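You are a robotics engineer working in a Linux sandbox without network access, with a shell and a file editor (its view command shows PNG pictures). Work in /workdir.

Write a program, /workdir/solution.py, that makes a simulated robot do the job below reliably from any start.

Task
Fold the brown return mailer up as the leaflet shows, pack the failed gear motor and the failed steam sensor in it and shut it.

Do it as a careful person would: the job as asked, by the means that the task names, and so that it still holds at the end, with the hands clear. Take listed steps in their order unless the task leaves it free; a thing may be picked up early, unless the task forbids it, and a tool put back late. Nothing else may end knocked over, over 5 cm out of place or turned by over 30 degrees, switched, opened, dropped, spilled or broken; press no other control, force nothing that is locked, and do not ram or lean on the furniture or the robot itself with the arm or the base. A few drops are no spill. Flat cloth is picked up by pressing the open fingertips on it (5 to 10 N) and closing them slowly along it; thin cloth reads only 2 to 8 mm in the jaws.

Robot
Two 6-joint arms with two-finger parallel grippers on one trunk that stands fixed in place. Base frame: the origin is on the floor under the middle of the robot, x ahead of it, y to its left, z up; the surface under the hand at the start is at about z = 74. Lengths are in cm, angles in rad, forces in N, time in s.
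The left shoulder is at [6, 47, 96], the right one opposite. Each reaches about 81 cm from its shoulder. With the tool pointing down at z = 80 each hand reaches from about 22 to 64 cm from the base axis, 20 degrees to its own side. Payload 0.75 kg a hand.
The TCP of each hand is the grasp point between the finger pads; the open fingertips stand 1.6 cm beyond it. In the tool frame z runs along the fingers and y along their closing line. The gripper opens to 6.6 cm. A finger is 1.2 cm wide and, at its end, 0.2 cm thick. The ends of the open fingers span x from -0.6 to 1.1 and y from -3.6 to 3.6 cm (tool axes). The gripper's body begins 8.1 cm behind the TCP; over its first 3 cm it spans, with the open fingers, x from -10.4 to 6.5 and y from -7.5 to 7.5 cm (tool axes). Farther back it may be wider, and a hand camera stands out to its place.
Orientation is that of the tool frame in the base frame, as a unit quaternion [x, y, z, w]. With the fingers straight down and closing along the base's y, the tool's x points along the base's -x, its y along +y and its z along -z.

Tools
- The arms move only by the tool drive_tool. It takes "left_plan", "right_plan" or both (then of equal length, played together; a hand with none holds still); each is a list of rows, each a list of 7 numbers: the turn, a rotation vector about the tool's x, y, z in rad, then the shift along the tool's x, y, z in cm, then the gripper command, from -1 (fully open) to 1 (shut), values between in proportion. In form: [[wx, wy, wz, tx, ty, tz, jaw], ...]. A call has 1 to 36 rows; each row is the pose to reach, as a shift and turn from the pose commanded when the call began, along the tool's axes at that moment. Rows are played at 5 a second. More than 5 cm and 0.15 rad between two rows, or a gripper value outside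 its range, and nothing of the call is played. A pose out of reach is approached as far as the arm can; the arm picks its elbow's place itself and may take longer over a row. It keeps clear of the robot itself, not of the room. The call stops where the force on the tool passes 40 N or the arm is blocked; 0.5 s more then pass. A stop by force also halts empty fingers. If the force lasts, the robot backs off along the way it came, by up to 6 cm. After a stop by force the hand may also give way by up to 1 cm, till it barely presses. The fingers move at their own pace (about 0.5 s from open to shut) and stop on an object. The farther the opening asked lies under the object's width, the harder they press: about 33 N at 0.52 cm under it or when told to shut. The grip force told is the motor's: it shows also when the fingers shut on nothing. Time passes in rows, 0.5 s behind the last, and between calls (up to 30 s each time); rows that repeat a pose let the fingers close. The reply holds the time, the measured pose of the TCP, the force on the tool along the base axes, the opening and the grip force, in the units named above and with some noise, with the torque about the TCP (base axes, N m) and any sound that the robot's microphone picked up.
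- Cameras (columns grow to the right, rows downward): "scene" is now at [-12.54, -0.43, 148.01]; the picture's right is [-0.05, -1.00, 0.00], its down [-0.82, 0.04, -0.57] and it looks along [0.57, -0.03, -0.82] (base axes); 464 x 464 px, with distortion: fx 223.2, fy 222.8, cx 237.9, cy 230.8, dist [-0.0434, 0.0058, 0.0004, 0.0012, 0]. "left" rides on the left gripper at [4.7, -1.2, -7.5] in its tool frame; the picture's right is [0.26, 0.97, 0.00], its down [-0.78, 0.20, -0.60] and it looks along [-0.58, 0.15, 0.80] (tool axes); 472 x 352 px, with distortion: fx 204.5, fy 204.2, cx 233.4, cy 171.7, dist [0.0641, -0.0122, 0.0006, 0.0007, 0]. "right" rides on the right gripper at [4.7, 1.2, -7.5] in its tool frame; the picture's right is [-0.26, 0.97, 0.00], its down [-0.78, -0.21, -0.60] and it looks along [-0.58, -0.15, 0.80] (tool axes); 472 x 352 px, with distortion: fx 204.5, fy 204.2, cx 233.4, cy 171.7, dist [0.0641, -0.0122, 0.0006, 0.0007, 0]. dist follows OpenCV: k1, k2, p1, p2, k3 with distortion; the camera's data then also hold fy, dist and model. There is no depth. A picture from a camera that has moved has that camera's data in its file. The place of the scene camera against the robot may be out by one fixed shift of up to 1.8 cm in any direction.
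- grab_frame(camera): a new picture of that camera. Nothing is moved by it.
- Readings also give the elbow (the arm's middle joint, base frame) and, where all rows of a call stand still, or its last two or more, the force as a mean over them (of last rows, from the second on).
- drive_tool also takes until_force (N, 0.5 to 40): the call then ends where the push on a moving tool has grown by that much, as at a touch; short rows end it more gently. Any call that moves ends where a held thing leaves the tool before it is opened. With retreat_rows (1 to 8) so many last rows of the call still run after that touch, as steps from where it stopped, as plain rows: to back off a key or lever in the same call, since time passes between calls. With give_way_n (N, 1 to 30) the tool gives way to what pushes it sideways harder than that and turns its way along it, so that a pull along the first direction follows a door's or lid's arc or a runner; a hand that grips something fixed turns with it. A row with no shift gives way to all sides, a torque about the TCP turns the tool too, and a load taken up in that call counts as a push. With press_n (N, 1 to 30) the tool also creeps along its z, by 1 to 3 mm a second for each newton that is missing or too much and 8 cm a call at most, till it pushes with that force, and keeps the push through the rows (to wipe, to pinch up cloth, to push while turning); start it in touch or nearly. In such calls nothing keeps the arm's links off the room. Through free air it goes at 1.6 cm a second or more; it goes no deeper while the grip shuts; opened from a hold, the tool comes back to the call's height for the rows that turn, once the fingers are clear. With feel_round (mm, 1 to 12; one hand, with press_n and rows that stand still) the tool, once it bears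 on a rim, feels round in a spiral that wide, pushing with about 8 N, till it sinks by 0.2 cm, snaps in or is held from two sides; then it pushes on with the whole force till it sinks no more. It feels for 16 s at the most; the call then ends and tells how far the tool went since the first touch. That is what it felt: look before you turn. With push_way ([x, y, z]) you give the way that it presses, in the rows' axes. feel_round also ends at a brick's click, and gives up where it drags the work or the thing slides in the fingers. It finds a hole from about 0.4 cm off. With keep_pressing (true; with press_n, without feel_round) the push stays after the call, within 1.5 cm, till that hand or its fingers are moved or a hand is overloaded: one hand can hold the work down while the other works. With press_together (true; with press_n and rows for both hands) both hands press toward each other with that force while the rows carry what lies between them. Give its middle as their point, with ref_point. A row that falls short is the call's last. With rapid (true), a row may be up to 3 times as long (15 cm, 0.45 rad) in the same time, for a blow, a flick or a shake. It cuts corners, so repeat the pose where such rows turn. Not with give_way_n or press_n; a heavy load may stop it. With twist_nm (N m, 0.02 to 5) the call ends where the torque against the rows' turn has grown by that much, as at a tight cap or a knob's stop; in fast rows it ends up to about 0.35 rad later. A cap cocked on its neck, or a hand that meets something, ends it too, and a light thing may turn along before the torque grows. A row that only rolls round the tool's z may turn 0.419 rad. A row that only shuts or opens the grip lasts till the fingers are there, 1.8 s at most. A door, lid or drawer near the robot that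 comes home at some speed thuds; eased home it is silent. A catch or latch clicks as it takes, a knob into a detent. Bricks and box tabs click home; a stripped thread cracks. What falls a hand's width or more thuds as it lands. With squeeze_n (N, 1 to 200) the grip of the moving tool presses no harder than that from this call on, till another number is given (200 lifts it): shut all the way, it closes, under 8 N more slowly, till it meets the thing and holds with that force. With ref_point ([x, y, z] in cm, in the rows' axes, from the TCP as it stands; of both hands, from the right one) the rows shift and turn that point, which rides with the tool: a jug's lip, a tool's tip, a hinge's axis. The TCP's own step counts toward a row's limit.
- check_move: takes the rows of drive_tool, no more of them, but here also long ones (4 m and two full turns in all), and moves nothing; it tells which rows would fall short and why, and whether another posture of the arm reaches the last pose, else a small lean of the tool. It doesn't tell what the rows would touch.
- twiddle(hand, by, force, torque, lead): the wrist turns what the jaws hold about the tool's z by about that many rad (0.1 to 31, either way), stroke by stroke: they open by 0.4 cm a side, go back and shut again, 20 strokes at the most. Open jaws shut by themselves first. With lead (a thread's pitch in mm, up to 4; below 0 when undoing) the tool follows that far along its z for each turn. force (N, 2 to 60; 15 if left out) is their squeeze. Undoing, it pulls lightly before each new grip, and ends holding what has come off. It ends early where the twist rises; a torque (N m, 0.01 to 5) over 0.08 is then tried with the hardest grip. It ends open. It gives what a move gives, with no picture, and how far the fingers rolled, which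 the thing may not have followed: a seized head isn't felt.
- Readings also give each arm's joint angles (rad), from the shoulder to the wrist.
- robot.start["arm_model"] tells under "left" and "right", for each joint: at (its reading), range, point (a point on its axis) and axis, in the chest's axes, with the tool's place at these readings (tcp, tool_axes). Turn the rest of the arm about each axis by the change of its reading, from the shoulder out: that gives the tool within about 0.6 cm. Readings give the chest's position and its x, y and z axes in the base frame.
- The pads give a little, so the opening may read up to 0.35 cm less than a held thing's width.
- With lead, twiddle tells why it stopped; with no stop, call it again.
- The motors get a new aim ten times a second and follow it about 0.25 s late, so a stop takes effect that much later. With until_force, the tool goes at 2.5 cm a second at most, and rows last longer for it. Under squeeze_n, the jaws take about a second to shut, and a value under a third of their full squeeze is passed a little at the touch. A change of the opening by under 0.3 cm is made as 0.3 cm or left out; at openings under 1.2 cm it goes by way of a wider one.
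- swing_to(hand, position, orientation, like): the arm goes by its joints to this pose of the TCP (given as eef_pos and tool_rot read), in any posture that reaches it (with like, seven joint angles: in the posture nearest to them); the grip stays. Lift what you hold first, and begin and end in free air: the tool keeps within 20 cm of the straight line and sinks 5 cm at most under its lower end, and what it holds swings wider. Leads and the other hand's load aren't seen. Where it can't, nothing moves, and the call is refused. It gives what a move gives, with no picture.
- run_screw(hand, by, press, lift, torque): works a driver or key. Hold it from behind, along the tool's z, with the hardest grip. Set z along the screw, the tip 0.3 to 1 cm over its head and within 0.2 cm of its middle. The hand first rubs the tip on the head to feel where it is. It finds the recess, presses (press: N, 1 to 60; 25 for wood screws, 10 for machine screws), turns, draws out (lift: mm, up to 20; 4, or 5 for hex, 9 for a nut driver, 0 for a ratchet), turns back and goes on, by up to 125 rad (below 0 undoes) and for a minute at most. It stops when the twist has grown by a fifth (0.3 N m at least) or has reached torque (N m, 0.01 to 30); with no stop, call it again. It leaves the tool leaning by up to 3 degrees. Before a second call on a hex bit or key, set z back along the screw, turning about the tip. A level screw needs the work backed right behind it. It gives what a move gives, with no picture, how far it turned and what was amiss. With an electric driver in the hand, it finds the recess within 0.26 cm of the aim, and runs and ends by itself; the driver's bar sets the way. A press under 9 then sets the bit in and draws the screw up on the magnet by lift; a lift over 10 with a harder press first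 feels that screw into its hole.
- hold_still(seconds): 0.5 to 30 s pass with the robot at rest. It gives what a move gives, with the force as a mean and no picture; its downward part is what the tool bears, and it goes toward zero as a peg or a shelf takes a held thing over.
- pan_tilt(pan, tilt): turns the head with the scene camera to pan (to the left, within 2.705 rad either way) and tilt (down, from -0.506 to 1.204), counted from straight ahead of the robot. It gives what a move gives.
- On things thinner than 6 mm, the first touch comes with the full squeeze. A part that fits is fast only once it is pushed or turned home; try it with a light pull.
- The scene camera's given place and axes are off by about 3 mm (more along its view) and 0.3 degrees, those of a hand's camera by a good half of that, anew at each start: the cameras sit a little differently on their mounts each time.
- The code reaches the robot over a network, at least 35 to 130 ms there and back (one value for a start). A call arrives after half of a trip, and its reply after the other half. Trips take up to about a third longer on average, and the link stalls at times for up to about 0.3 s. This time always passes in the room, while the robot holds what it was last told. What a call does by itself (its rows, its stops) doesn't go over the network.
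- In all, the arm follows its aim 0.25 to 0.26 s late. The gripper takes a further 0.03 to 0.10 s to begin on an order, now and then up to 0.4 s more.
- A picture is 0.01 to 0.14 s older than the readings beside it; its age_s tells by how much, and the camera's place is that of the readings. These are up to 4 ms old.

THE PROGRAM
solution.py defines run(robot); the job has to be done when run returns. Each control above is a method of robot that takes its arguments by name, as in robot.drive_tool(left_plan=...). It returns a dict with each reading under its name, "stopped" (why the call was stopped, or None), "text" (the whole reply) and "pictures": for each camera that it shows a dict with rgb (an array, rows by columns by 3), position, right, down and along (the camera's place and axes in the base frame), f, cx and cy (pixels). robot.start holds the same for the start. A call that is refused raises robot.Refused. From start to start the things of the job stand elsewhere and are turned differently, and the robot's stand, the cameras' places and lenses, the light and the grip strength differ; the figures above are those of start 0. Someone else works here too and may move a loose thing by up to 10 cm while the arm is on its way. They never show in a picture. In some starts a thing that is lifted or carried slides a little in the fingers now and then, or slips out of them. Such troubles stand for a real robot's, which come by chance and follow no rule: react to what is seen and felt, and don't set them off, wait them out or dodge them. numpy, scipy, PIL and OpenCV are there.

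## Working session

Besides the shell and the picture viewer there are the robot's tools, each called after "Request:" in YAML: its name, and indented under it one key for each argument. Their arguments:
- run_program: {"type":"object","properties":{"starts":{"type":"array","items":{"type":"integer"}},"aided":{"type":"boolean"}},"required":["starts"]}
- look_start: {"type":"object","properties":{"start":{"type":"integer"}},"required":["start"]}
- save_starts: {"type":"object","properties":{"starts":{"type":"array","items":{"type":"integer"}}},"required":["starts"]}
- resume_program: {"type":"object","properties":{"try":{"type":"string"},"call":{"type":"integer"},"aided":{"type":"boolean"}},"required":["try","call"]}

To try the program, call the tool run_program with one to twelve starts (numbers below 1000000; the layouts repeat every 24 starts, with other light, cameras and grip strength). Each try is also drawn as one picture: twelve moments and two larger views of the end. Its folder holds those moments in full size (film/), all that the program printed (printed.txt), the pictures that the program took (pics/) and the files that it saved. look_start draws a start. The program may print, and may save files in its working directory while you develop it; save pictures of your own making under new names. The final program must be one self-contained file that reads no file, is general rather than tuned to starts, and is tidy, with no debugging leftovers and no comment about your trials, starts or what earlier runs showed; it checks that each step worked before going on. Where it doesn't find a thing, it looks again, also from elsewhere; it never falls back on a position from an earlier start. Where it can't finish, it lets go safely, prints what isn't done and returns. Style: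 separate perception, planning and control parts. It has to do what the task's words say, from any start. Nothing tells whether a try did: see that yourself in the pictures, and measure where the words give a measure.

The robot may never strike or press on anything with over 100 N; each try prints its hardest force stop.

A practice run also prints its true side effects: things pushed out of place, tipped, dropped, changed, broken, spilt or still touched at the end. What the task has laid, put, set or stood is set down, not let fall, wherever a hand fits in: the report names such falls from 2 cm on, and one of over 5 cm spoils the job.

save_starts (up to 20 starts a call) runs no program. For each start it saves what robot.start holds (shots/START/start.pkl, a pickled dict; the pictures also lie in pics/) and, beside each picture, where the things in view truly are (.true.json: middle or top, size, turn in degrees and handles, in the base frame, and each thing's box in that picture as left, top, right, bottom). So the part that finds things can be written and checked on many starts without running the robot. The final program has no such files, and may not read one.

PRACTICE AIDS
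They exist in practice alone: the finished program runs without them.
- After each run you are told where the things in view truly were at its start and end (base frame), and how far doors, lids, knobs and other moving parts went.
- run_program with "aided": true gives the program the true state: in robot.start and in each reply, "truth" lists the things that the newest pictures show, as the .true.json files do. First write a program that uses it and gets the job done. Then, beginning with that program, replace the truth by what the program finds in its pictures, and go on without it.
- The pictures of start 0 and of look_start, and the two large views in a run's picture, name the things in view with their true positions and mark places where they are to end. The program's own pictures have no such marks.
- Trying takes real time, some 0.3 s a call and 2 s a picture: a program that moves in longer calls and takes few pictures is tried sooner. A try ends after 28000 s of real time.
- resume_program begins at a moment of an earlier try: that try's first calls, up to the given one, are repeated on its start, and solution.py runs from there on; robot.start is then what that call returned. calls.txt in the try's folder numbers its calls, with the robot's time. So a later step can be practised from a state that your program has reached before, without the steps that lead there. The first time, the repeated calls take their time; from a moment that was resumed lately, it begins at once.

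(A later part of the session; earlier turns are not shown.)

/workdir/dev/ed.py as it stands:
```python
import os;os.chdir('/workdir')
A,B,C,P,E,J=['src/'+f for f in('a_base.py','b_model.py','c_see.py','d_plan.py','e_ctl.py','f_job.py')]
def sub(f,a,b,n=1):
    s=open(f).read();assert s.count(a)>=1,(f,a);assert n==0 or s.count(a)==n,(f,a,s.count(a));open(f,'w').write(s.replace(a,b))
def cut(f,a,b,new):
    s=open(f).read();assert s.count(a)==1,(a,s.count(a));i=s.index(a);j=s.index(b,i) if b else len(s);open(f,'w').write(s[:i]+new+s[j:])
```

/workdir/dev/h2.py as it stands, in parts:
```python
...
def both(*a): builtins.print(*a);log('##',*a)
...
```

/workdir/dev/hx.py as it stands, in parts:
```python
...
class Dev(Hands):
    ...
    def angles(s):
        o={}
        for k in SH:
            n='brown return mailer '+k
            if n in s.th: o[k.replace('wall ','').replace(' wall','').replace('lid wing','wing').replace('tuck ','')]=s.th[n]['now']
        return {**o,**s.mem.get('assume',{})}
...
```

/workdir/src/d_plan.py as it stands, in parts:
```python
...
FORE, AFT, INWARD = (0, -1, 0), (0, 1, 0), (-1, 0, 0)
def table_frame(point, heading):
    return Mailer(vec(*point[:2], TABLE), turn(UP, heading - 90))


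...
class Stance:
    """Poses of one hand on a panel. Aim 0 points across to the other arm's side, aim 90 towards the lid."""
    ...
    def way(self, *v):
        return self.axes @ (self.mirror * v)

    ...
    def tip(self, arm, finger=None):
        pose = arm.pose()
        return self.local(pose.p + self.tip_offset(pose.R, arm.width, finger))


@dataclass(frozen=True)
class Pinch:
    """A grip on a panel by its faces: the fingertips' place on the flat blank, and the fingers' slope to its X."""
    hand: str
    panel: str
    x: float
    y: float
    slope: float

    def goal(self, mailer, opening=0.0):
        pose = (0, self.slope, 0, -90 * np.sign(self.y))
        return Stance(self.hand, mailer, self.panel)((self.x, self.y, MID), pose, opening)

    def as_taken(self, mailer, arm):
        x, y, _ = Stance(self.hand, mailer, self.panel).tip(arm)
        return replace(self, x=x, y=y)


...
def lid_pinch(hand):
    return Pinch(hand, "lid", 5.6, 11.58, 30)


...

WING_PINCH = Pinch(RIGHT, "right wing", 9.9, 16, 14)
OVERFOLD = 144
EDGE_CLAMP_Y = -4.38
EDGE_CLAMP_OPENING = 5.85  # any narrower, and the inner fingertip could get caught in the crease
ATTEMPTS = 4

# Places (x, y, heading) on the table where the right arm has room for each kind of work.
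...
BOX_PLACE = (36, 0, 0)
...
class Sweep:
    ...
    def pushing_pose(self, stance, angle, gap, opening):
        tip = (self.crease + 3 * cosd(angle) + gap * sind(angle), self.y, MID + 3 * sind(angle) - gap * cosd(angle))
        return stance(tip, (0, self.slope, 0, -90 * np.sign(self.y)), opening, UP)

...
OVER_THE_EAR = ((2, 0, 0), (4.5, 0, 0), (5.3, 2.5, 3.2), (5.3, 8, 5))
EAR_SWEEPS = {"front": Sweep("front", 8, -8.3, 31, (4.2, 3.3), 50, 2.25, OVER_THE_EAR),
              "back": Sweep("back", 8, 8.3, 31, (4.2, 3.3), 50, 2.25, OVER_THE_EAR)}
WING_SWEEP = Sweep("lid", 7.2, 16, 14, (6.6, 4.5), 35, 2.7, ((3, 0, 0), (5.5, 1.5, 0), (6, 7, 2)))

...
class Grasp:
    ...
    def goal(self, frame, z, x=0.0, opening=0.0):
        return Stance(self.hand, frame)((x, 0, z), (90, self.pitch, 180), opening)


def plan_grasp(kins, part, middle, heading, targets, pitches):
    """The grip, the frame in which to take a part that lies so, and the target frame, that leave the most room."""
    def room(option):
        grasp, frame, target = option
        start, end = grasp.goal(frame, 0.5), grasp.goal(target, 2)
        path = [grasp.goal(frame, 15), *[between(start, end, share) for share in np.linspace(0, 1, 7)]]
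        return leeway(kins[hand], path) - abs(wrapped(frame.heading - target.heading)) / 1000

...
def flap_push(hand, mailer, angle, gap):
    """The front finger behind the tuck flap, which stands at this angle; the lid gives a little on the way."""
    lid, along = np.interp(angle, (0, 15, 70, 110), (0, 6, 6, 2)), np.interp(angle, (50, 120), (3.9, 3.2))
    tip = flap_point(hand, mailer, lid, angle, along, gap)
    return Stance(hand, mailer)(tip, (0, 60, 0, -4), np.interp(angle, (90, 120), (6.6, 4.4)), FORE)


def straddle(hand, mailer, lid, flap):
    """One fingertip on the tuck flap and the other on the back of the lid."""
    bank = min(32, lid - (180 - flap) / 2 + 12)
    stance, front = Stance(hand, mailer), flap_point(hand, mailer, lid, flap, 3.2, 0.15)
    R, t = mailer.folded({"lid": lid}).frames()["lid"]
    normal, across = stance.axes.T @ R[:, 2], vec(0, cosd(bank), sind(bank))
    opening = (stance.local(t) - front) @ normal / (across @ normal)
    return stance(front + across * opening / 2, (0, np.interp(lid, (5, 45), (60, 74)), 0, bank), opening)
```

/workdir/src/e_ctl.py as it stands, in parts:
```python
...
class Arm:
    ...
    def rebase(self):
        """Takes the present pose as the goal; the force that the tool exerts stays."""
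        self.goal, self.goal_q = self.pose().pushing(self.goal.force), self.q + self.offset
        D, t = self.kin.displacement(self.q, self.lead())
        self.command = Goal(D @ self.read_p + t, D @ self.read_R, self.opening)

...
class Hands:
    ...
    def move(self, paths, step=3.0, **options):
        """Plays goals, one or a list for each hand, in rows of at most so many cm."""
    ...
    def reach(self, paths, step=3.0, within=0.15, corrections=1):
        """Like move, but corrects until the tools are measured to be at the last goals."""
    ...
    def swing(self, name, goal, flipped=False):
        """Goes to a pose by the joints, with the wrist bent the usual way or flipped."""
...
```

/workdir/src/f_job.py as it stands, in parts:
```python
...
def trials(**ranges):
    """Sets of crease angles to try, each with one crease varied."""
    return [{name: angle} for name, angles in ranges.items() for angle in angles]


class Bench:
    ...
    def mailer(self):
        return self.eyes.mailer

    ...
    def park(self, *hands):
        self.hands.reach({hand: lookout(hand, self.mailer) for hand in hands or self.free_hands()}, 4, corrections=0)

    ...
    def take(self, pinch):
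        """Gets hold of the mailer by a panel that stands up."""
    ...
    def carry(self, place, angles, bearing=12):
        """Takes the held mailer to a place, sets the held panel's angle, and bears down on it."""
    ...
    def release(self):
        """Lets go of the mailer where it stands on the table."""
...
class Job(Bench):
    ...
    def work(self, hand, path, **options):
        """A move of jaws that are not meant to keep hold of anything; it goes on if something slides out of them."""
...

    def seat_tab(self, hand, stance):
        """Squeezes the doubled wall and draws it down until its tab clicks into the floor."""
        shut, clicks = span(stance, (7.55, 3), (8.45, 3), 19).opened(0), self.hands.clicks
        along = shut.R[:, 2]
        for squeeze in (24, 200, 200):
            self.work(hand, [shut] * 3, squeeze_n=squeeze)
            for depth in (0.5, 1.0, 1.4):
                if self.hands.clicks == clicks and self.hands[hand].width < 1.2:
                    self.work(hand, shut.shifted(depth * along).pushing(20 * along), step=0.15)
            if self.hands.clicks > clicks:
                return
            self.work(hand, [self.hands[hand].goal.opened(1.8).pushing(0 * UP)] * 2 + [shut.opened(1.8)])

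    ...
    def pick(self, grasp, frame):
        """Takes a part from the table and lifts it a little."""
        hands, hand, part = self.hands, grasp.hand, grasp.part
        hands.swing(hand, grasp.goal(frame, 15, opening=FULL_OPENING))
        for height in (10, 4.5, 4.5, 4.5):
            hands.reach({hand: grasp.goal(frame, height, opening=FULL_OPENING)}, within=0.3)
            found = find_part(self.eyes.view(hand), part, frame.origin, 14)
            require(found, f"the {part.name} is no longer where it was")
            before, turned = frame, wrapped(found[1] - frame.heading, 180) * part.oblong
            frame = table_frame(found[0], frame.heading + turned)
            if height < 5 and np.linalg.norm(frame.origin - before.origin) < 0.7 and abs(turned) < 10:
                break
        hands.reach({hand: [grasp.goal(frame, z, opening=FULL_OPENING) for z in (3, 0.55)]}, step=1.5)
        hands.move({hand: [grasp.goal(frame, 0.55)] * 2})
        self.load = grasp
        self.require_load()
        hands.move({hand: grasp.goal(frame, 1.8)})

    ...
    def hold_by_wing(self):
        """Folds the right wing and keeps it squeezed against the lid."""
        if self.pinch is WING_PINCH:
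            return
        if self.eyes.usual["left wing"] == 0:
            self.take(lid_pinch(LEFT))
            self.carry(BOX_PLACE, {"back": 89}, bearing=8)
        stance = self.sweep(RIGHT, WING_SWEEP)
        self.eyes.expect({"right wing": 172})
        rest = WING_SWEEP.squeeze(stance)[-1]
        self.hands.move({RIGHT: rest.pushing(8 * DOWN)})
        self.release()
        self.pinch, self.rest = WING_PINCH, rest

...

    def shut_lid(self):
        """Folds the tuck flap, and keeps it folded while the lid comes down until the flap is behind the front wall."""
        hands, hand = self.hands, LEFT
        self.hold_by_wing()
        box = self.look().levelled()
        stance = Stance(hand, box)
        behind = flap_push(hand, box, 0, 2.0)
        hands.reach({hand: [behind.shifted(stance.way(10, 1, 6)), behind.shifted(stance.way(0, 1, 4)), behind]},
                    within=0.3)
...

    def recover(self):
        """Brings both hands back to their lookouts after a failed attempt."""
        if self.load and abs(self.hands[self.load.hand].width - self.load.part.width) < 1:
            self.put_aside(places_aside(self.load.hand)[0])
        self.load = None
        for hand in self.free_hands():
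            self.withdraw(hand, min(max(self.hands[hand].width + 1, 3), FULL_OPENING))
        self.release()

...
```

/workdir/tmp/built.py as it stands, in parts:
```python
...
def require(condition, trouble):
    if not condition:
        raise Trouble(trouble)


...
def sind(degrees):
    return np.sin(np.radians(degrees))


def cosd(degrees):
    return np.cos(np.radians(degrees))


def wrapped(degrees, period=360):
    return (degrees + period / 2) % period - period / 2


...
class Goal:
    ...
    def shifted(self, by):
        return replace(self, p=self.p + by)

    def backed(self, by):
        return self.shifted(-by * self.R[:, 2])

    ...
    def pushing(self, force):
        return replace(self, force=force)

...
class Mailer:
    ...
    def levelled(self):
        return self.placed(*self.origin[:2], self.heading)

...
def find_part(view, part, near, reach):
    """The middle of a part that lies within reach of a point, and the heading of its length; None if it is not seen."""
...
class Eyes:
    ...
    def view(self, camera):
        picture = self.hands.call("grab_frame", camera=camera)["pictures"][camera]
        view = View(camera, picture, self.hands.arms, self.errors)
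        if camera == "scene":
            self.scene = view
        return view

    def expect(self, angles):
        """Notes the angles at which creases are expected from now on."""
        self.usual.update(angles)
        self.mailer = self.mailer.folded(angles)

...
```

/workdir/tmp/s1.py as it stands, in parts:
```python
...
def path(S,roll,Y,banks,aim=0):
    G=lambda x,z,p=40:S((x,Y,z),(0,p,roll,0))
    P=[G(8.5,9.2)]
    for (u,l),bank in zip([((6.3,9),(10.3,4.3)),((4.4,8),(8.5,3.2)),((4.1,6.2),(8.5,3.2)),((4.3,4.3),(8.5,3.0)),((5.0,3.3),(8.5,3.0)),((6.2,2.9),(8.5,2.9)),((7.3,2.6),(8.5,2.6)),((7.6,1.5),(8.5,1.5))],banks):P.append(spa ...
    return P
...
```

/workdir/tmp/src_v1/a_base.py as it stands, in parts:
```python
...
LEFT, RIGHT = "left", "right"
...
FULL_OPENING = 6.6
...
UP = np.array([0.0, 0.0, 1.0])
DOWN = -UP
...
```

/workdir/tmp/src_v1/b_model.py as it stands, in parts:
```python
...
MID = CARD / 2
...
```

```bash
cd /workdir; W=200 dev/lg 083
```

```text
--- /workdir/runs/083_start2
[268] 410s wait | box[34.9, -0.1, 74.1] -1 t0 F=88 B=89 L=-4 lfe=89 lbe=89 lo=89 lt=98 li=62 rfe=89 rbe=89 ro=90 rt=82 ri=97 motor[42.6, 39.2, 74.9] 27 t0 sensor[42.5, -39.0, 74.9] 126 t0
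## ALL DONE (resume call 268) t=410
[269] 411s move | l [7.6 -0.8 3.3] e[-0.4 -0.2 0.3] F[-9 5 -6] w1.63 | box[34.8, -0.1, 74.3] -1 t1 lt=86 li=80
[270] 412s move | l [7.8 -0.7 3.3] e[-0.2 -0.1 0.3] F[-9 6 -5] w1.2 | box[34.8, 0.0, 74.2] -1 t0 lt=72 li=101
[271] 413s move | l [7.9 -0.7 3.3] e[-0.1 -0.1 0.3] F[-9 6 -4] w1.2 | box[34.7, 0.0, 74.2] -2 t0 lt=67 li=109
  !! 272  ['heard: click']
[272] 414s move | l [7.9 -0.7 3.2] e[0.1 -0.2 0.2] F[7 -4 1] w0.86 | box[34.5, 0.2, 74.2] -2 t1 lt=80 li=100
[273] 415s move | l [8. -0.7 3.2] e[0.1 -0.2 0.2] F[9 -5 2] w0.91 | box[34.5, 0.1, 74.3] -2 t1
[274] 416s move | l [7.9 -0.6 3.1] e[0.1 -0.2 0.1] F[-7 3 -4] w0.94 | box[34.5, 0.1, 74.2] -2 t1
[275] 418s move | l [7.8 -0.5 3.2] e[0. -0.1 0.2] F[-10 5 -5] w1.23 | box[34.5, 0.2, 74.3] -2 t1
[276] 419s move | l [8. -0.5 3.2] e[0.2 -0.2 0.2] F[8 -4 2] w0.86 | box[34.3, 0.2, 74.4] -2 t2
[277] 420s move | l [8. -0.3 2.5] e[0.2 -0.2 0. ] F[2 -10 22] w0.9 | box[34.3, 0.2, 74.1] -2 t0
END box[34.3, 0.2, 74.1] -2 t0 F=88 B=88 L=-3 lfe=90 lbe=90 lo=90 lt=82 li=99 rfe=89 rbe=89 ro=90 rt=82 ri=97 motor[42.6, 39.2, 74.9] 27 t0 sensor[42.5, -39.0, 74.9] 126 t0
```

```bash
cd /workdir; cat > tmp/e1.py <<'E'
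import sys;sys.path.insert(0,'dev')
from ed import *
cut(J,'''    def seat_tab(self''','''            for depth in (0.5''','''    def seat_tab(self, hand, stance):
        """Squeezes the doubled wall, rocks it to ease its tab over the floor, and draws it down until it clicks."""
        shut, clicks = on_doubled_wall(stance, 90), self.hands.clicks
        along = shut.R[:, 2]
        for squeeze in (24, 200, 200):
            self.work(hand, [shut] * 3, squeeze_n=squeeze)
            if self.hands.clicks == clicks:
                self.work(hand, [on_doubled_wall(stance, pitch) for pitch in (85, 80, 80, 80, 85, 90)])
''')
sub(P,'''@dataclass(frozen=True)
class Grasp:''','''def on_doubled_wall(stance, pitch):
    return stance((8, -1.1, 3), (0, pitch, -90, 19))


@dataclass(frozen=True)
class Grasp:''')
E
python tmp/e1.py; dev/stub "resume=('080_start2',14),stop=15,attempts=1,split=(['sweep'],2)"
```

```text
(no output)
```

Request:
resume_program:
  try: "080_start2"
  call: 404
  aided: true

```text
start 2: the program ran to its end; ended at 596 s after 56 calls; force stops 0; side effects: wr box lid is still touched; wr box right dust is still touched; picture: runs/084_start2/film.png
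truly, at the start (base frame, cm): brown return mailer middle [39.8, -1.9, 74.1], turned -121.0 degrees; failed gear motor middle [48.8, 31.7, 74.9], turned 27.0 degrees; brown return mailer inside top [40.2, -2.1, 74.3], turned -121.0 degrees; failed steam sensor middle [36.8, -23.9, 74.9], turned -167.0 degrees; brown return mailer right inner wall middle [30.7, -17.0, 74.1], turned to -0.0 degrees (shut 90.0, open 0.0); brown return mailer right wall top middle [32.3, -14.3, 74.1], turned to -0.0 degrees (shut 90.0, open 0.0); brown return mailer right back ear middle [41.2, -14.5, 74.1], turned to 0.0 degrees (shut 90.0, open 0.0); brown return mailer right outer wall middle [34.0, -11.5, 74.1], turned to -0.0 degrees (shut 90.0, open 0.0); brown return mailer right lid wing middle [48.2, -17.9, 74.1], turned to 0.0 degrees (shut 90.0, open 0.0); brown return mailer right front ear middle [28.1, -6.6, 74.1], turned to -0.0 degrees (shut 90.0, open 0.0); brown return mailer back wall middle [46.5, -5.9, 74.1], turned to -0.0 degrees (shut 90.0, open 0.0); brown return mailer lid middle [53.1, -9.9, 74.1], turned to -0.0 degrees (shut 90.0, open 0.0); brown return mailer front wall middle [33.2, 2.1, 74.1], turned to 0.0 degrees (shut 90.0, open 0.0); brown return mailer left front ear middle [38.5, 10.7, 74.1], turned to -0.0 degrees (shut 90.0, open 0.0); brown return mailer tuck flap middle [59.3, -13.6, 74.1], turned to -0.0 degrees (shut 90.0, open 0.0); brown return mailer left back ear middle [51.6, 2.8, 74.1], turned to 0.0 degrees (shut 90.0, open 0.0)
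truly, at the end (base frame, cm): brown return mailer middle [35.8, 0.4, 74.2], turned -93.0 degrees; failed gear motor middle [35.8, 2.7, 75.3], turned -6.0 degrees; brown return mailer inside top [36.2, 0.4, 74.3], turned -93.0 degrees; failed steam sensor middle [35.5, -2.5, 75.2], turned 178.0 degrees; brown return mailer right lid wing middle [40.0, -4.9, 84.7], turned to 172.0 degrees (shut 90.0, open 0.0); brown return mailer lid middle [40.6, 0.2, 84.7], turned to 1.0 degrees (shut 90.0, open 0.0); brown return mailer right wall top middle [35.4, -7.6, 80.0], turned to 82.3 degrees (shut 90.0, open 0.0); brown return mailer tuck flap middle [40.4, 0.2, 92.0], turned to 0.4 degrees (shut 90.0, open 0.0); brown return mailer right back ear middle [38.2, -7.7, 76.9], turned to 89.4 degrees (shut 90.0, open 0.0); brown return mailer right inner wall middle [35.5, -7.3, 77.2], turned to 97.0 degrees (shut 90.0, open 0.0); brown return mailer back wall middle [40.7, 0.2, 77.1], turned to 90.4 degrees (shut 90.0, open 0.0); brown return mailer right front ear middle [32.7, -7.5, 76.9], turned to 89.4 degrees (shut 90.0, open 0.0); brown return mailer left lid wing middle [38.8, 7.2, 84.6], turned to 97.4 degrees (shut 90.0, open 0.0); brown return mailer front wall middle [30.9, 0.6, 77.0], turned to 89.5 degrees (shut 90.0, open 0.0); brown return mailer left wall top middle [36.2, 8.4, 80.0], turned to 82.7 degrees (shut 90.0, open 0.0); brown return mailer left back ear middle [38.9, 8.3, 76.9], turned to 89.4 degrees (shut 90.0, open 0.0)
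truly, parts that move: brown return mailer right inner wall turns from 90 (shut) to 0 (open) degrees: -0 at the start, -0 to 97 on the way, 97 at the end; brown return mailer right wall top turns from 90 (shut) to 0 (open) degrees: -0 at the start, -0 to 82.5 on the way, 82.3 at the end; brown return mailer right back ear turns from 90 (shut) to 0 (open) degrees: 0 at the start, 0 to 89.4 on the way, 89.4 at the end; brown return mailer right outer wall turns from 90 (shut) to 0 (open) degrees: -0 at the start, -0 to 89.6 on the way, 89.6 at the end; brown return mailer right lid wing turns from 90 (shut) to 0 (open) degrees: 0 at the start, 0 to 172 on the way, 172 at the end; brown return mailer right front ear turns from 90 (shut) to 0 (open) degrees: -0 at the start, -0 to 89.4 on the way, 89.4 at the end; brown return mailer back wall turns from 90 (shut) to 0 (open) degrees: -0 at the start, -0 to 90.4 on the way, 90.4 at the end; brown return mailer lid turns from 90 (shut) to 0 (open) degrees: -0 at the start, -3.8 to 1.6 on the way, 1 at the end
ALL DONE (resume call 459) t=596
```

```bash
cd /workdir; W=200 dev/lg 084 | sed 's/motor\[.*//; s/sensor\[.*//' | grep -v withdraw
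```

```text
--- /workdir/runs/084_start2
[405] 540s wait | box[34.4, 0.0, 74.1] -1 t0 F=89 B=89 lfe=89 lbe=89 lo=90 lt=83 li=97 rfe=89 rbe=89 ro=90 rt=82 ri=97 
=== 14 fold the wings (resume call 405) t=540
[408] LOOK take:50<hold_by_wing:432 lr 0.2s ag[0.98] d[-0.16  0.02  0.1 ] -0.1 lfe=82/89 lbe=80/89 rbe=80/89 
[409] 543s reach take:51<hold_by_wing:432 | l [12. 4.7 10.9] e[-0.1 -0.1 0.2] F[3 -4 3] w3.54 |
[410] 544s reach take:52<hold_by_wing:432 | l [5.6 4.9 6.7] e[0. 0.1 -0.1] F[4 -6 2] w3.54 |
[411] 546s move close_on:42<take:53 | l [5.6 5. 6.7] e[-0. 0.2 -0.1] F[2 -3 2] w0.19 | box[34.4, 0.0, 74.1] -2 t0 
[412] 546s move carry:63<hold_by_wing:433 | l [5.7 4.8 7. ] e[-0. 0.2 -0.5] F[-4 5 -7] w0.19 | box[34.5, 0.0, 74.3] -2 t1 
[413] 547s move carry:64<hold_by_wing:433 | l [5.6 4.8 7.1] e[0. -0. -0.3] F[3 -6 1] w0.19 | r [18. 0.4 18.5] e[-0.1 0.1 0.5] F[3 -6 -1] w6.59 | box[35.5, 0.1, 74.4] -1 t2 
[414] 548s reach carry:67<hold_by_wing:433 | l [5.7 4.9 6.9] e[0. 0.1 0.1] F[4 -4 2] w0.19 | box[35.5, 0.1, 74.2] -2 t1 
[415] 549s move bear:71<carry:68 | l [5.6 5. 6.7] e[0.1 0.2 -0.1] F[-1 -1 9] w0.19 | box[35.5, 0.1, 74.1] -1 t0 
[417] LOOK sweep:256<hold_by_wing:434 r 0.1s ag[0.98] d[-0.06  0.13  0.05] -0.1 lfe=82/89 lbe=82/89 rfe=82/89 
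     .418 r [17.4 2.9 17.5] F[0 1 4] w6.59 |
     .419 r [16.7 5.5 16.6] F[2 -5 1] w6.59 |
     .420 r [16.2 7.9 15.6] F[1 -6 2] w6.59 | box[35.5, 0.1, 74.2] -1 t0
     .421 r [15.7 10.4 14.7] F[1 -4 2] w6.59 |
     .422 r [11.9 10.2 12.5] F[2 -4 2] w6.59 | box[35.5, 0.1, 74.1] -1 t0
     .423 r [10.1 10.1 11.4] F[3 -4 2] w6.59 | box[35.5, 0.1, 74.2] -1 t0
[423] 556s reach sweep:257<hold_by_wing:434 | r [10.1 10.1 11.4] e[-0. 0. 0.1] F[3 -4 2] w6.59 |
     .424 r [10.3 8.9 11. ] F[-2 8 -5] w6.58 | box[35.5, 0.1, 74.1] -1 t0 rw=5 
     .425 r [10.2 8.1 11. ] F[-1 3 -5] w6.56 | box[35.5, 0.1, 74.1] -2 t0 rw=13 
     .426 r [10.1 7.9 11. ] F[-1 6 -6] w6.58 | box[35.3, 0.2, 74.2] -3 t0 
     .427 r [9.8 7.4 11. ] F[1 8 -6] w6.56 | box[35.2, 0.3, 74.1] -4 t0 rw=23 
     .428 r [8.9 6.7 11. ] F[1 6 -6] w6.56 | box[35.1, 0.4, 74.2] -5 t0 rw=41 
     .429 r [7.7 6. 11.3] F[5 -1 -1] w6.59 | box[35.1, 0.4, 74.2] -4 t0 rw=74 
     .430 r [6.6 5.6 11.4] F[6 -3 1] w5.98 | box[35.3, 0.3, 74.2] -3 t0 rw=103 
     .431 r [5.8 5.2 11.5] F[6 -4 3] w4.51 | box[35.5, 0.1, 74.2] -1 t1 rw=125 
     .432 r [4.7 4.1 11.3] F[5 -4 4] w2.21 | box[35.7, 0.0, 74.2] 0 t0 rw=142 
     .433 r [4.7 4.7 11.3] F[7 -6 4] w0.51 | box[35.6, 0.2, 74.2] -1 t0 rw=172 
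[433] 566s move sweep:258<hold_by_wing:434 | r [4.7 4.7 11.3] e[0.2 0.3 0. ] F[7 -6 4] w0.51 |
[434] 567s move hold_by_wing:437<fold_wings:442 | r [4.7 4.8 11.2] e[0.2 0.3 0. ] F[4 -3 12] w0.51 | 
[435] 568s move release:84<hold_by_wing:438 | l [5.6 5. 6.7] e[0.1 0.2 -0.1] F[4 -2 1] w0.19 | box[35.6, 0.2, 74.2] -1 t1 
[440] LOOK sweep:256<fold_wings:443 l 0.1s ag[0.99] d[-0.12  0.16 -0.01] -0.1 lfe=83/89 lbe=81/89 
     .441 l [17.6 2.4 17.1] F[0 1 4] w6.59 |
     .442 l [17. 5. 16.3] F[3 -6 2] w6.59 |
     .443 l [16.3 7.7 15.6] F[2 -6 2] w6.59 |
     .444 l [15.7 10.4 14.9] F[2 -7 2] w6.59 |
     .445 l [11.9 10.2 12.5] F[3 -6 3] w6.59 |
     .446 l [10.3 10.1 11.3] F[3 -6 3] w6.59 |
[446] 579s reach sweep:257<fold_wings:443 | l [10.3 10.1 11.3] e[-0. 0.1 -0. ] F[3 -6 3] w6.59 |
     .447 l [10.4 8.9 11. ] F[-2 8 -6] w6.58 | lw=5 
     .448 l [10.4 8. 11. ] F[-2 9 -6] w6.54 | box[35.6, 0.2, 74.1] -1 t0 lw=15
     .449 l [10.3 7.3 11. ] F[-3 9 -6] w6.54 | lw=23
     .450 l [9.9 6.4 11. ] F[-1 8 -6] w6.54 | lw=39
     .451 l [8.9 5.6 11. ] F[1 8 -6] w6.56 | lw=62
     .452 l [7.8 5. 11.1] F[4 0 -3] w6.58 | lw=82
     .453 l [6.7 4.9 11.3] F[5 -4 2] w5.98 | box[35.6, 0.2, 74.2] -1 t0 lw=102 
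     .454 l [5.9 4.7 11.4] F[6 -5 3] w4.46 | box[35.7, 0.3, 74.2] -2 t0 lw=122 
     .455 l [5.2 4. 11.2] F[5 -5 5] w2.22 | box[36.0, 0.4, 74.1] -4 t0 lw=140 
     .456 l [5.1 4.7 11.2] F[7 -6 7] w0.51 | box[35.9, 0.4, 74.2] -3 t0 lw=172 
[456] 589s move sweep:258<fold_wings:443 | l [5.1 4.7 11.2] e[0.5 0.6 -0. ] F[7 -6 7] w0.51 |
[457] 591s wait fold_wings:444 |
[458] 593s move fold_wings:445 | l [11.4 1.7 13.2] e[-0. 0.1 -0.1] F[-1 5 -5] w5.9 | box[35.8, 0.4, 74.2] -3 t0 lw=97 
[459] 596s reach park:35<fold_wings:447 | l [18. -1.1 18.1] e[0.1 -0.1 0.1] F[0 0 -4] w6.59 |
## ALL DONE (resume call 459) t=596
END box[35.8, 0.4, 74.2] -3 t0 F=90 B=90 lfe=89 lbe=89 lw=97 lo=90 lt=83 li=96 rfe=89 rbe=89 rw=172 ro=90 rt=82 ri=97 
```

```bash
cd /workdir; cat > tmp/e1.py <<'E'
import sys;sys.path.insert(0,'dev')
from ed import *
# wing holder
sub(P,'''WING_PINCH = Pinch(RIGHT, "right wing", 9.9, 16, 14)
''','''DEEP_PINCH = Pinch(LEFT, "lid", 4.4, 16, 14)
WING_PINCH = Pinch(RIGHT, "right wing", 9.9, 16, 14)
''')
sub(J,'''            self.take(lid_pinch(LEFT))
            self.carry(BOX_PLACE, {"back": 89}, bearing=8)''','''            self.take(DEEP_PINCH)
            self.carry(BOX_PLACE, {"back": 89}, bearing=8)''')
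sub(P,'''    slope: float
    openings: tuple''','''    slope: float
    radius: float
    openings: tuple''')
sub(P,'''        tip = (self.crease + 3 * cosd(angle) + gap * sind(angle), self.y, MID + 3 * sind(angle) - gap * cosd(angle))
''','''        tip = (self.crease + self.radius * cosd(angle) + gap * sind(angle), self.y,
               MID + self.radius * sind(angle) - gap * cosd(angle))
''')
sub(P,'31, (4.2, 3.3)','31, 3.0, (4.2, 3.3)',2)
sub(P,'14, (6.6, 4.5)','14, 3.4, (6.6, 4.5)')
# viewing pose for parts
sub(P,'''        return Stance(self.hand, frame)((x, 0, z), (90, self.pitch, 180), opening)
''','''        return Stance(self.hand, frame)((x, 0, z), (90, self.pitch, 180), opening)

    def overview(self, frame):
        """The pose from which the hand's camera has the part in the middle of its picture."""
        goal = self.goal(frame, 0.5, opening=FULL_OPENING)
        return goal.backed(11).shifted(2.5 * goal.R[:, 0])
''')
sub(P,'path = [grasp.goal(frame, 15), *[','path = [grasp.overview(frame), *[')
cut(J,'''        hands.swing(hand, grasp.goal(frame, 15, opening=FULL_OPENING))''','''        hands.reach({hand: [grasp.goal(frame, z, opening=FULL_OPENING) for z in (3, 0.55)]}''','''        hands.swing(hand, grasp.overview(frame).shifted(3 * UP))
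        goal = grasp.overview(frame)
        for look in range(4):
            hands.reach({hand: goal}, within=0.3)
            found = find_part(self.eyes.view(hand), part, frame.origin, 14)
            require(found, f"the {part.name} is no longer where it was")
            before, turned = frame, wrapped(found[1] - frame.heading, 180) * part.oblong
            frame = table_frame(found[0], frame.heading + turned)
            if look and np.linalg.norm(frame.origin - before.origin) < 0.7 and abs(turned) < 10:
                break
            goal = grasp.goal(frame, 4.5, opening=FULL_OPENING)
''')
# lid
cut(J,'''    def shut_lid(self):''','''    def recover(self):''','''    def fold_flap(self):
        """One finger pushes the tuck flap over while the other hand steadies the lid; the jaws then span both."""
        hands, hand = self.hands, LEFT
        self.hold_by_wing()
        box = self.look().levelled()
        stance = Stance(hand, box)
        behind = flap_push(hand, box, 0, 2.0)
        hands.reach({hand: [behind.shifted(stance.way(10, 1, 6)), behind.shifted(stance.way(0, 1, 4)), behind]},
                    within=0.3)
        pushes, braces = [], []
        for angle in np.linspace(10, 120, 12):
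            force = (1.5 + angle / 25) * stance.way(0, -cosd(angle), -sind(angle))
            pushes.append(flap_push(hand, box, angle, np.interp(angle, (0, 40), (0.7, 0.2))).pushing(force))
            braces.append(self.rest.pushing(stance.way(0, np.interp(angle, (0, 20, 60, 120), (0, 3, 4, -2)), -8)))
        hands.move({hand: pushes, RIGHT: braces}, step=0.7)
        hands.move({hand: [straddle(hand, box, 3, 122)] * 2, RIGHT: self.rest.pushing(4 * DOWN)}, step=0.5)
        self.release()
        self.eyes.expect({"right wing": 105})
        seen = self.look([RIGHT], unknown=trials(flap=range(0, 130, 15)))
        self.eyes.expect({"flap": 60})
        require(seen.angles["flap"] > 95, "the tuck flap is not folded")

    def lower_lid(self):
        """Keeps the tuck flap folded while the lid comes down, until the flap is behind the front wall."""
        hands, hand, box = self.hands, LEFT, self.mailer.levelled()
        stance = Stance(hand, box)
        for lid, flap in ((15, 122), (30, 122), (45, 122), (57, 120), (65, 116), (72, 110)):
            self.work(hand, straddle(hand, box, lid, flap).pushing(4 * DOWN), step=0.5)
        _, y, z = stance.tip(hands[hand], AFT)
        hands[hand].rebase()
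        for height, bank, step in ((z, 20, 0.5), (5.9, 5, 0.2), (10, 5, 0.7)):
            self.work(hand, stance((0, y, height), (0, 74, 0, bank), FULL_OPENING, AFT), step=step)
        self.eyes.expect({"lid": 85, "flap": 92, "right wing": 100})
        self.park()

    def press_lid(self):
        """Pushes the lid's front edge down until it is level with the walls."""
        stance = Stance(LEFT, self.mailer.levelled())
        self.hands.reach({LEFT: [on_lid(stance, 12), on_lid(stance, 8.5)]})
        for newtons in (3, 7, 11, 15):
            self.hands.move({LEFT: on_lid(stance, LID_TOP).pushing(newtons * DOWN)}, step=0.3)
            if stance.tip(self.hands[LEFT])[2] < LID_TOP + 0.15:
                break
        self.hands.move({LEFT: on_lid(stance, 10)}, step=1)
        self.park()

    def lid_angle(self):
        seen = self.look(unknown=trials(lid=range(0, 91, 6)))
        self.eyes.expect({"lid": seen.angles["lid"]})
        return seen.angles["lid"]

    def shut_lid(self):
        if self.eyes.usual["lid"] < 25:
            self.fold_flap()
            self.lower_lid()
        require(self.lid_angle() > 65, "the tuck flap has not gone in")
        self.press_lid()
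        require(self.lid_angle() > 84, "the lid does not stay shut")

''')
sub(P,'''def straddle(hand''','''def on_lid(stance, z):
    """The shut fingers over the front edge of the shut lid."""
    return stance((0, -3.2, z), (0, 76))


def straddle(hand''')
sub(P,'''ATTEMPTS = 4
''','''LID_TOP = 6.2
ATTEMPTS = 4
''')
E
python tmp/e1.py; dev/stub "resume=('080_start2',14),attempts=1"; cat dev/dall; sed -n 1,60p dev/dry2.py
```

```text
#!/bin/bash
cd /workdir; export S=${S-1} C=${C-0}
python dev/dry2.py 0,1,2,3,4,5,6,7,8,9,10,11 "$@" > tmp/d0.txt 2>&1 &  python dev/dry2.py 12,13,14,15,16,17,18,19,20,21,22,23 "$@" > tmp/d1.txt 2>&1; wait; cat tmp/d0.txt tmp/d1.txt
"""dry2.py STARTS [step filter]: kinematic dry run of the real job with ideal perception"""
import sys;sys.path.insert(0,'/workdir/dev')
from geo2 import *
import a_base,c_see,e_ctl,f_job,pickle,json,glob,os
REC={};LOW={}
def where():
    f=sys._getframe();o=[]
    while f:
        if f.f_code.co_filename.endswith('f_job.py') and f.f_code.co_name not in('work','attempt','run','press','<lambda>'):o.append(f'{f.f_code.co_name}:{f.f_lineno}')
        f=f.f_back
    return '<'.join(o[:2])
class Fake:
    class Refused(Exception):pass
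    def __init__(s,n):
        s.n=n;s.start=pickle.load(open(f'/workdir/shots/{n}/start.pkl','rb'))
        s.th={x['name']:x for f in glob.glob(f'/workdir/shots/{n}/pics/*.true.json') for x in json.load(open(f))['things']}
        s.K={h:Kinematics(s.start['arm_model'][h],vec(0,0,96)) for h in SIDE};s.r=dict(s.start,text='');s.step='';s.now={};s.parts={p:vec(*s.th['failed '+p.name]['centre']) for p in PARTS}
        for h in SIDE:s.set(h,np.array(s.r[h+'_joint angles'])[Kinematics.JOINTS],6.6)
        s.start=dict(s.r);s.c={h:s.K[h].chain(s.q(h))[:2] for h in SIDE};s.calls=0;s.pics=0
    def q(s,h):return np.array(s.r[h+'_joint angles'])[Kinematics.JOINTS]
    def set(s,h,q,w):
        p,R=s.K[h].chain(q)[:2];s.r.update({h+'_joint angles':list(np.insert(q,2,0)),h+'_eef_pos':list(p),h+'_tool_rot':list(Rotation.from_matrix(R).as_quat()),h+'_gripper_width':w});s.now[h]=(Goal(p,R,w),q)
    def rec(s,h,kind,v,lim):
        if v<lim:
            d=REC.setdefault((s.step,s.at,h[0]),{}).setdefault(kind,{});d[s.n]=min(d.get(s.n,99),v)
    def check(s,h,swing=False):
        if FILT and not any(f in s.step for f in FILT):return
        g,q=s.now[h];P=pts(g);K=s.K[h];L=links(K,q);o,qo=s.now[OTHER[h]]
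        s.rec(h,'PLAT',np.linalg.norm(np.maximum(P[:,[0,2]]-[17,83],0),axis=1).min(),3)
        s.rec(h,'TABLE',P[NF:,2].min()-74,1.0);s.rec(h,'TIP',P[:NF,2].min()-74,-0.3)
        s.rec(h,'HAND',hh(g,o),2.5)
        Lo=links(s.K[OTHER[h]],qo);s.rec(h,'ARM',min(np.linalg.norm(P[:,None]-Lo,axis=2).min()-4,np.linalg.norm(L[:,None]-Lo,axis=2).min()-8),2)
        s.rec(h,'LINKLOW',L[:,2].min()-78,2);s.rec(h,'FAR',60-max((P[:,0]-0.15*(P[:,2]-74)).max(),(L[:,0]-0.15*(L[:,2]-74)).max()+4),3)
        m=np.degrees(np.minimum(q-K.range[:,0],K.range[:,1]-q));s.rec(h,f'LIM{m.argmin()+1}',m.min(),14)
        if not swing:s.rec(h,'SING',abs(np.degrees(q[4])),18)
        for p,c in s.parts.items():
            s.rec(h,p.name.split()[1].upper(),np.hypot(np.maximum(np.linalg.norm(P[:,:2]-c[:2],axis=1)-2.8,0),np.maximum(P[:,2]-76,0)).min(),1)
        j=s.job;LOW.setdefault(s.step,[]).append(P[P[:,2]<76.4,:2])
        if CARDS and not(j.pinch and j.pinch.hand==h):
            for d,n in gap(g,s.cp)[:4]:s.rec(h,n,d,0.3 if n[-1]=='f' else 0.8)
    def begin(s):
        s.at=where();s.cp=card_pts(s.job.mailer);s.calls+=1
        for p,c in s.parts.items():
            P=np.vstack(list(s.cp.values()));s.rec('card',p.name.split()[1].upper(),np.linalg.norm(P[P[:,2]<76][:,:2]-c[:2],axis=1).min()-2.8,0.3)
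    def drive_tool(s,**k):
        H=[h for h in s.K if h+'_plan' in k];N=len(k[H[0]+'_plan']);c0=dict(s.c);pr={h:np.zeros(7) for h in H};s.begin();assert 1<=N<=36
        for i in range(N):
            for h in H:
                p0,R0=c0[h];r=np.array(k[h+'_plan'][i]);p=p0+R0@r[3:6];R=R0@from_rotvec(r[:3]);q0=s.q(h);q,e=s.K[h].solve(p,R,q0)
                if np.linalg.norm(r[3:6]-pr[h][3:6])>5 or np.linalg.norm(rotvec(from_rotvec(pr[h][:3]).T@from_rotvec(r[:3])))>0.15:print('ROW TOO LONG',h,s.at,i,r-pr[h])
                s.rec(h,'JUMP',30-np.degrees(abs(q-q0).max()),5)
                pr[h]=r;w=(1-r[6])*3.3
                if 'press_n' in k and r[6]>0.99 and s.r[h+'_gripper_width']>5:w=6.1
                s.c[h]=(p,R);s.set(h,q,w)
            for h in H:s.check(h)
        s.r['time']+=0.6+0.2*N
        return dict(s.r,text='click' if 'seat_tab' in s.at and N>3 else '')
    def swing_to(s,hand,position,orientation,like):
        h=hand;q0=s.q(h);q1=np.array(like)[Kinematics.JOINTS];s.begin()
        if VERB:print('   swing',s.at,h,np.degrees(q0).round(),np.degrees(q1).round())
```

Request:
resume_program:
  try: "080_start2"
  call: 404
  aided: true

```text
start 2: the program ran to its end; ended at 627 s after 67 calls; force stops 0; side effects: none; picture: runs/085_start2/film.png
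truly, at the start (base frame, cm): brown return mailer middle [39.8, -1.9, 74.1], turned -121.0 degrees; failed gear motor middle [48.8, 31.7, 74.9], turned 27.0 degrees; brown return mailer inside top [40.2, -2.1, 74.3], turned -121.0 degrees; failed steam sensor middle [36.8, -23.9, 74.9], turned -167.0 degrees; brown return mailer right inner wall middle [30.7, -17.0, 74.1], turned to -0.0 degrees (shut 90.0, open 0.0); brown return mailer right wall top middle [32.3, -14.3, 74.1], turned to -0.0 degrees (shut 90.0, open 0.0); brown return mailer right back ear middle [41.2, -14.5, 74.1], turned to 0.0 degrees (shut 90.0, open 0.0); brown return mailer right outer wall middle [34.0, -11.5, 74.1], turned to -0.0 degrees (shut 90.0, open 0.0); brown return mailer right lid wing middle [48.2, -17.9, 74.1], turned to 0.0 degrees (shut 90.0, open 0.0); brown return mailer right front ear middle [28.1, -6.6, 74.1], turned to -0.0 degrees (shut 90.0, open 0.0); brown return mailer back wall middle [46.5, -5.9, 74.1], turned to -0.0 degrees (shut 90.0, open 0.0); brown return mailer lid middle [53.1, -9.9, 74.1], turned to -0.0 degrees (shut 90.0, open 0.0); brown return mailer front wall middle [33.2, 2.1, 74.1], turned to 0.0 degrees (shut 90.0, open 0.0); brown return mailer left front ear middle [38.5, 10.7, 74.1], turned to -0.0 degrees (shut 90.0, open 0.0); brown return mailer tuck flap middle [59.3, -13.6, 74.1], turned to -0.0 degrees (shut 90.0, open 0.0); brown return mailer left back ear middle [51.6, 2.8, 74.1], turned to 0.0 degrees (shut 90.0, open 0.0)
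truly, at the end (base frame, cm): brown return mailer left wall top middle [36.3, 8.3, 80.0], turned to 82.7 degrees (shut 90.0, open 0.0); brown return mailer right wall top middle [36.2, -7.8, 80.0], turned to 82.3 degrees (shut 90.0, open 0.0); brown return mailer left outer wall middle [36.3, 8.6, 77.1], turned to 89.6 degrees (shut 90.0, open 0.0); brown return mailer right outer wall middle [36.2, -8.1, 77.1], turned to 89.6 degrees (shut 90.0, open 0.0); brown return mailer left inner wall middle [36.3, 7.9, 77.2], turned to 96.5 degrees (shut 90.0, open 0.0); brown return mailer left lid wing middle [36.5, 7.2, 77.7], turned to 96.6 degrees (shut 90.0, open 0.0); brown return mailer right inner wall middle [36.2, -7.4, 77.2], turned to 97.0 degrees (shut 90.0, open 0.0); brown return mailer right lid wing middle [36.4, -6.5, 77.7], turned to 103.3 degrees (shut 90.0, open 0.0); brown return mailer lid middle [36.3, 0.2, 79.8], turned to 91.1 degrees (shut 90.0, open 0.0); brown return mailer back wall middle [41.1, 0.2, 77.1], turned to 91.0 degrees (shut 90.0, open 0.0); brown return mailer front wall middle [31.3, 0.3, 77.0], turned to 89.3 degrees (shut 90.0, open 0.0)
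truly, parts that move: brown return mailer right inner wall turns from 90 (shut) to 0 (open) degrees: -0 at the start, -0 to 97 on the way, 97 at the end; brown return mailer right wall top turns from 90 (shut) to 0 (open) degrees: -0 at the start, -0 to 82.3 on the way, 82.3 at the end; brown return mailer right back ear turns from 90 (shut) to 0 (open) degrees: 0 at the start, 0 to 89.4 on the way, 89.4 at the end; brown return mailer right outer wall turns from 90 (shut) to 0 (open) degrees: -0 at the start, -0 to 89.6 on the way, 89.6 at the end; brown return mailer right lid wing turns from 90 (shut) to 0 (open) degrees: 0 at the start, 0 to 172 on the way, 103.3 at the end; brown return mailer right front ear turns from 90 (shut) to 0 (open) degrees: -0 at the start, -0 to 89.4 on the way, 89.4 at the end; brown return mailer back wall turns from 90 (shut) to 0 (open) degrees: -0 at the start, -0 to 91 on the way, 91 at the end; brown return mailer lid turns from 90 (shut) to 0 (open) degrees: -0 at the start, -0.8 to 91.1 on the way, 91.1 at the end
Could not shut the lid: the lid does not stay shut.
Not done from shut the lid
```

```bash
cd /workdir; W=200 dev/lg 085 | sed 's/motor\[.*//; s/sensor\[.*//' | grep -v withdraw
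```

```text
--- /workdir/runs/085_start2
[405] 540s wait | box[34.4, 0.0, 74.1] -1 t0 F=89 B=89 lfe=89 lbe=89 lo=90 lt=83 li=97 rfe=89 rbe=89 ro=90 rt=82 ri=97 
=== 14 fold the wings (resume call 405) t=540
[408] LOOK take:50<hold_by_wing:434 lr 0.2s ag[0.98] d[-0.17  0.    0.11] -0.1 lfe=82/89 lbe=80/89 rbe=81/89 
[409] 544s reach take:51<hold_by_wing:434 | l [11.5 4.6 13.3] e[-0.1 -0.1 0.1] F[3 -5 3] w3.52 |
[410] 545s reach take:52<hold_by_wing:434 | l [4.3 4.9 11.2] e[-0. 0.2 -0.1] F[3 -4 2] w3.52 |
[411] 546s move close_on:42<take:53 | l [4.3 5.1 11.3] e[-0.1 0.3 0. ] F[3 -3 4] w0.21 |
[412] 547s move carry:63<hold_by_wing:435 | l [4.3 4.9 11.5] e[-0.1 0.2 -0.4] F[-4 5 -7] w0.21 | box[34.4, 0.0, 74.3] -1 t1 
[413] 548s move carry:64<hold_by_wing:435 | l [4.3 4.7 11.7] e[-0. 0.1 -0.1] F[3 -6 2] w0.19 | r [18. -0.2 18.5] e[-0.1 0.1 0.5] F[3 -6 -1] w6.59 | box[35.8, 0.1, 74.4] 0 t2 
[415] 549s reach carry:67<hold_by_wing:435 | l [4.3 4.8 11.3] e[0. 0.2 0.1] F[0 2 2] w0.19 | box[35.8, 0.1, 74.1] 0 t0 
[416] 550s move bear:71<carry:68 | l [4.3 4.8 11.3] e[0.1 0.2 0.1] F[-1 2 14] w0.19 |
[418] LOOK sweep:256<hold_by_wing:436 r 0.1s ag[0.99] d[-0.16  0.21  0.06] -0.1 lfe=83/89 lbe=82/89 rfe=81/89 
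[419] 554s reach sweep:257<hold_by_wing:436 | r [10.4 9.9 11.3] e[-0.1 0. 0.1] F[3 -4 2] w6.59 |
[420] 558s move sweep:258<hold_by_wing:436 | r [4.6 4.7 11.3] e[0.2 0.3 0.1] F[9 -7 6] w0.58 | box[35.8, 0.1, 74.2] 0 t0 rw=172 
[421] 559s move hold_by_wing:439<fold_wings:444 | r [4.5 4.7 11.3] e[0.2 0.4 0.1] F[6 -4 15] w0.54 | box[35.8, 0.0, 74.1] 0 t0 
[422] 560s move release:84<hold_by_wing:440 | l [4.4 4.8 11.3] e[0.1 0.2 0. ] F[2 0 6] w0.21 | box[35.8, 0.1, 74.2] 0 t0
[427] LOOK sweep:256<fold_wings:445 l 0.1s ag[1.0] d[-0.16  0.21 -0.03] 0.6 lfe=83/89 lbe=82/89 
[428] 568s reach sweep:257<fold_wings:445 | l [10.8 9.8 11.6] e[-0. 0.1 0.1] F[2 -4 3] w6.59 | 
[429] 573s move sweep:258<fold_wings:445 | l [5.2 4.7 11.3] e[0.6 0.6 0.1] F[10 -8 6] w0.48 | box[36.0, 0.2, 74.2] -1 t0 lw=172 
[430] 576s wait fold_wings:446 |
[431] 578s move fold_wings:447 | l [11.5 1.7 13.4] e[-0. 0.2 0. ] F[-3 5 -5] w5.89 | lw=97 
[432] 580s reach park:35<fold_wings:449 | l [18.2 -0.9 18. ] e[0.1 -0.1 -0. ] F[0 1 -4] w6.5 | 
=== 15 shut the lid (resume call 432) t=580
[434] LOOK fold_flap:455<shut_lid:504 l 0.1s ag[1.0] d[-0.11  0.4  -0.01] 0.3 lfe=84/89 lbe=83/89  
[436] 584s reach fold_flap:458<shut_lid:504 | l [0.5 9.8 19.3] e[0. -0. 0.2] F[-10 11 1] w6.5 | 
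[437] 588s move fold_flap:465<shut_lid:504 | l [0.4 3.6 13.6] e[0.2 0.1 -0.1] F[-2 -2 6] w4.43 | r [4.6 4.4 11.2] e[0. 0.5 0. ] F[0 3 12] w0.54 | box[36.2, 0.3, 74.1] 0 t0 L=4 T=123 
[438] 590s move fold_flap:466<shut_lid:504 | l [0.3 3. 14. ] e[0. 0.3 0.7] F[4 -3 2] w3.02 | r [4.6 4.4 11.2] e[0. 0.5 0. ] F[2 -1 6] w0.54 | T=116
[439] 590s move release:80<fold_flap:467 | r [4.6 4.5 11.2] e[0. 0.5 0. ] F[1 0 1] w0.54 |
[440] 592s move release:81<fold_flap:467 | r [11.2 1.9 13. ] e[-0.1 0.2 0. ] F[-3 4 -5] w5.9 | box[36.2, 0.2, 74.1] 0 t0 rw=115 
[441] 594s reach park:35<release:82 | r [17.8 -0.6 18.1] e[0.2 -0.1 0.1] F[-1 0 -4] w6.5 | 
[443] LOOK fold_flap:469<shut_lid:504 r 0.2s ag[0.92, 0.99] d[-0.07  0.23  0.01] 0.1 lfe=83/89 lbe=81/89 rfe=80/89 rw=105/115 
[444] 596s move lower_lid:478<shut_lid:505 | l [0.3 1.4 13.3] e[0.1 0. 0.6] F[-3 5 6] w3.02 | L=15
[445] 598s move lower_lid:478<shut_lid:505 | l [0.2 -0.5 12. ] e[-0. -0.2 0.3] F[-3 0 4] w3.06 | L=31
[446] 599s move lower_lid:478<shut_lid:505 | l [0.2 -1.9 10.3] e[-0. -0.4 0.1] F[-2 -1 6] w3.04 | L=47 rw=105
[447] 601s move lower_lid:478<shut_lid:505 | l [0.1 -2.6 8.8] e[-0.1 -0.4 0.2] F[1 -2 6] w3.2 | L=58 T=114
[448] 602s move lower_lid:478<shut_lid:505 | l [0.1 -2.9 7.6] e[-0.2 -0.4 0.1] F[0 -1 6] w3.63 | box[36.3, 0.2, 74.1] 0 t0 L=66 T=108
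[449] 604s move lower_lid:478<shut_lid:505 | l [0.1 -2.9 6.8] e[-0.1 -0.3 0.2] F[-2 1 8] w4.26 | L=71 T=104
[450] 605s move lower_lid:482<shut_lid:505 | l [0.4 -3.6 7.1] e[0.1 0.6 0.2] F[0 2 -3] w6.59 | L=66 
[451] 607s move lower_lid:482<shut_lid:505 | l [0.2 -4. 6.1] e[-0.1 0.4 0.5] F[7 -4 4] w6.59 | L=85 T=94
[452] 608s move lower_lid:482<shut_lid:505 | l [0.3 -4.2 9.6] e[0.1 0.2 -0.1] F[0 -1 -4] w6.59 |
[453] 610s reach park:35<lower_lid:484 | l [18.1 -0.2 18.3] e[-0.1 0. 0.3] F[-4 7 -1] w6.59 | r [17.7 -0.4 17.6] e[-0.1 -0.2 -0.4] F[2 -6 0] w6.5 |
[456] LOOK lid_angle:498<shut_lid:506 lr 0.2s ag[0.99, 0.99] d[-0.16  0.12  0.12] -0.2 T=83/94 lfe=83/89 lbe=81/89 lw=92/97 rbe=80/89 
[458] 614s reach press_lid:489<shut_lid:507 | l [0.2 -3.3 8.2] e[0.1 0. -0.3] F[-6 4 -1] w0.0 |
[459] 616s move press_lid:491<shut_lid:507 | l [0.3 -3.5 5.9] e[0.2 -0.2 -0.3] F[-2 0 4] w0.0 | L=91 T=89
[460] 618s move press_lid:494<shut_lid:507 | l [0.3 -3.5 9.5] e[0.2 -0.1 -0.5] F[0 0 -5] w0.0 |
[461] 619s reach park:35<press_lid:495 | l [18.1 -0.2 18.2] e[0. -0.1 0.2] F[-5 5 -2] w6.59 | r [17.9 -0.3 18.1] e[0. -0.1 0.1] F[-3 6 0] w6.5 |
[464] LOOK lid_angle:498<shut_lid:508 lr 0.2s ag[0.99, 0.99] d[-0.18  0.1   0.13] -0.2 L=84/91 T=84/88 lfe=82/89 lbe=81/89 lw=92/97 rfe=83/89 rbe=81/89 rw=100/103 
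## Could not shut the lid: the lid does not stay shut.
## Not done from shut the lid
END box[36.3, 0.2, 74.1] 0 t0 F=89 B=91 L=91 T=88 lfe=89 lbe=89 lw=97 lo=90 lt=83 li=96 rfe=89 rbe=89 rw=103 ro=90 rt=82 ri=97 
```

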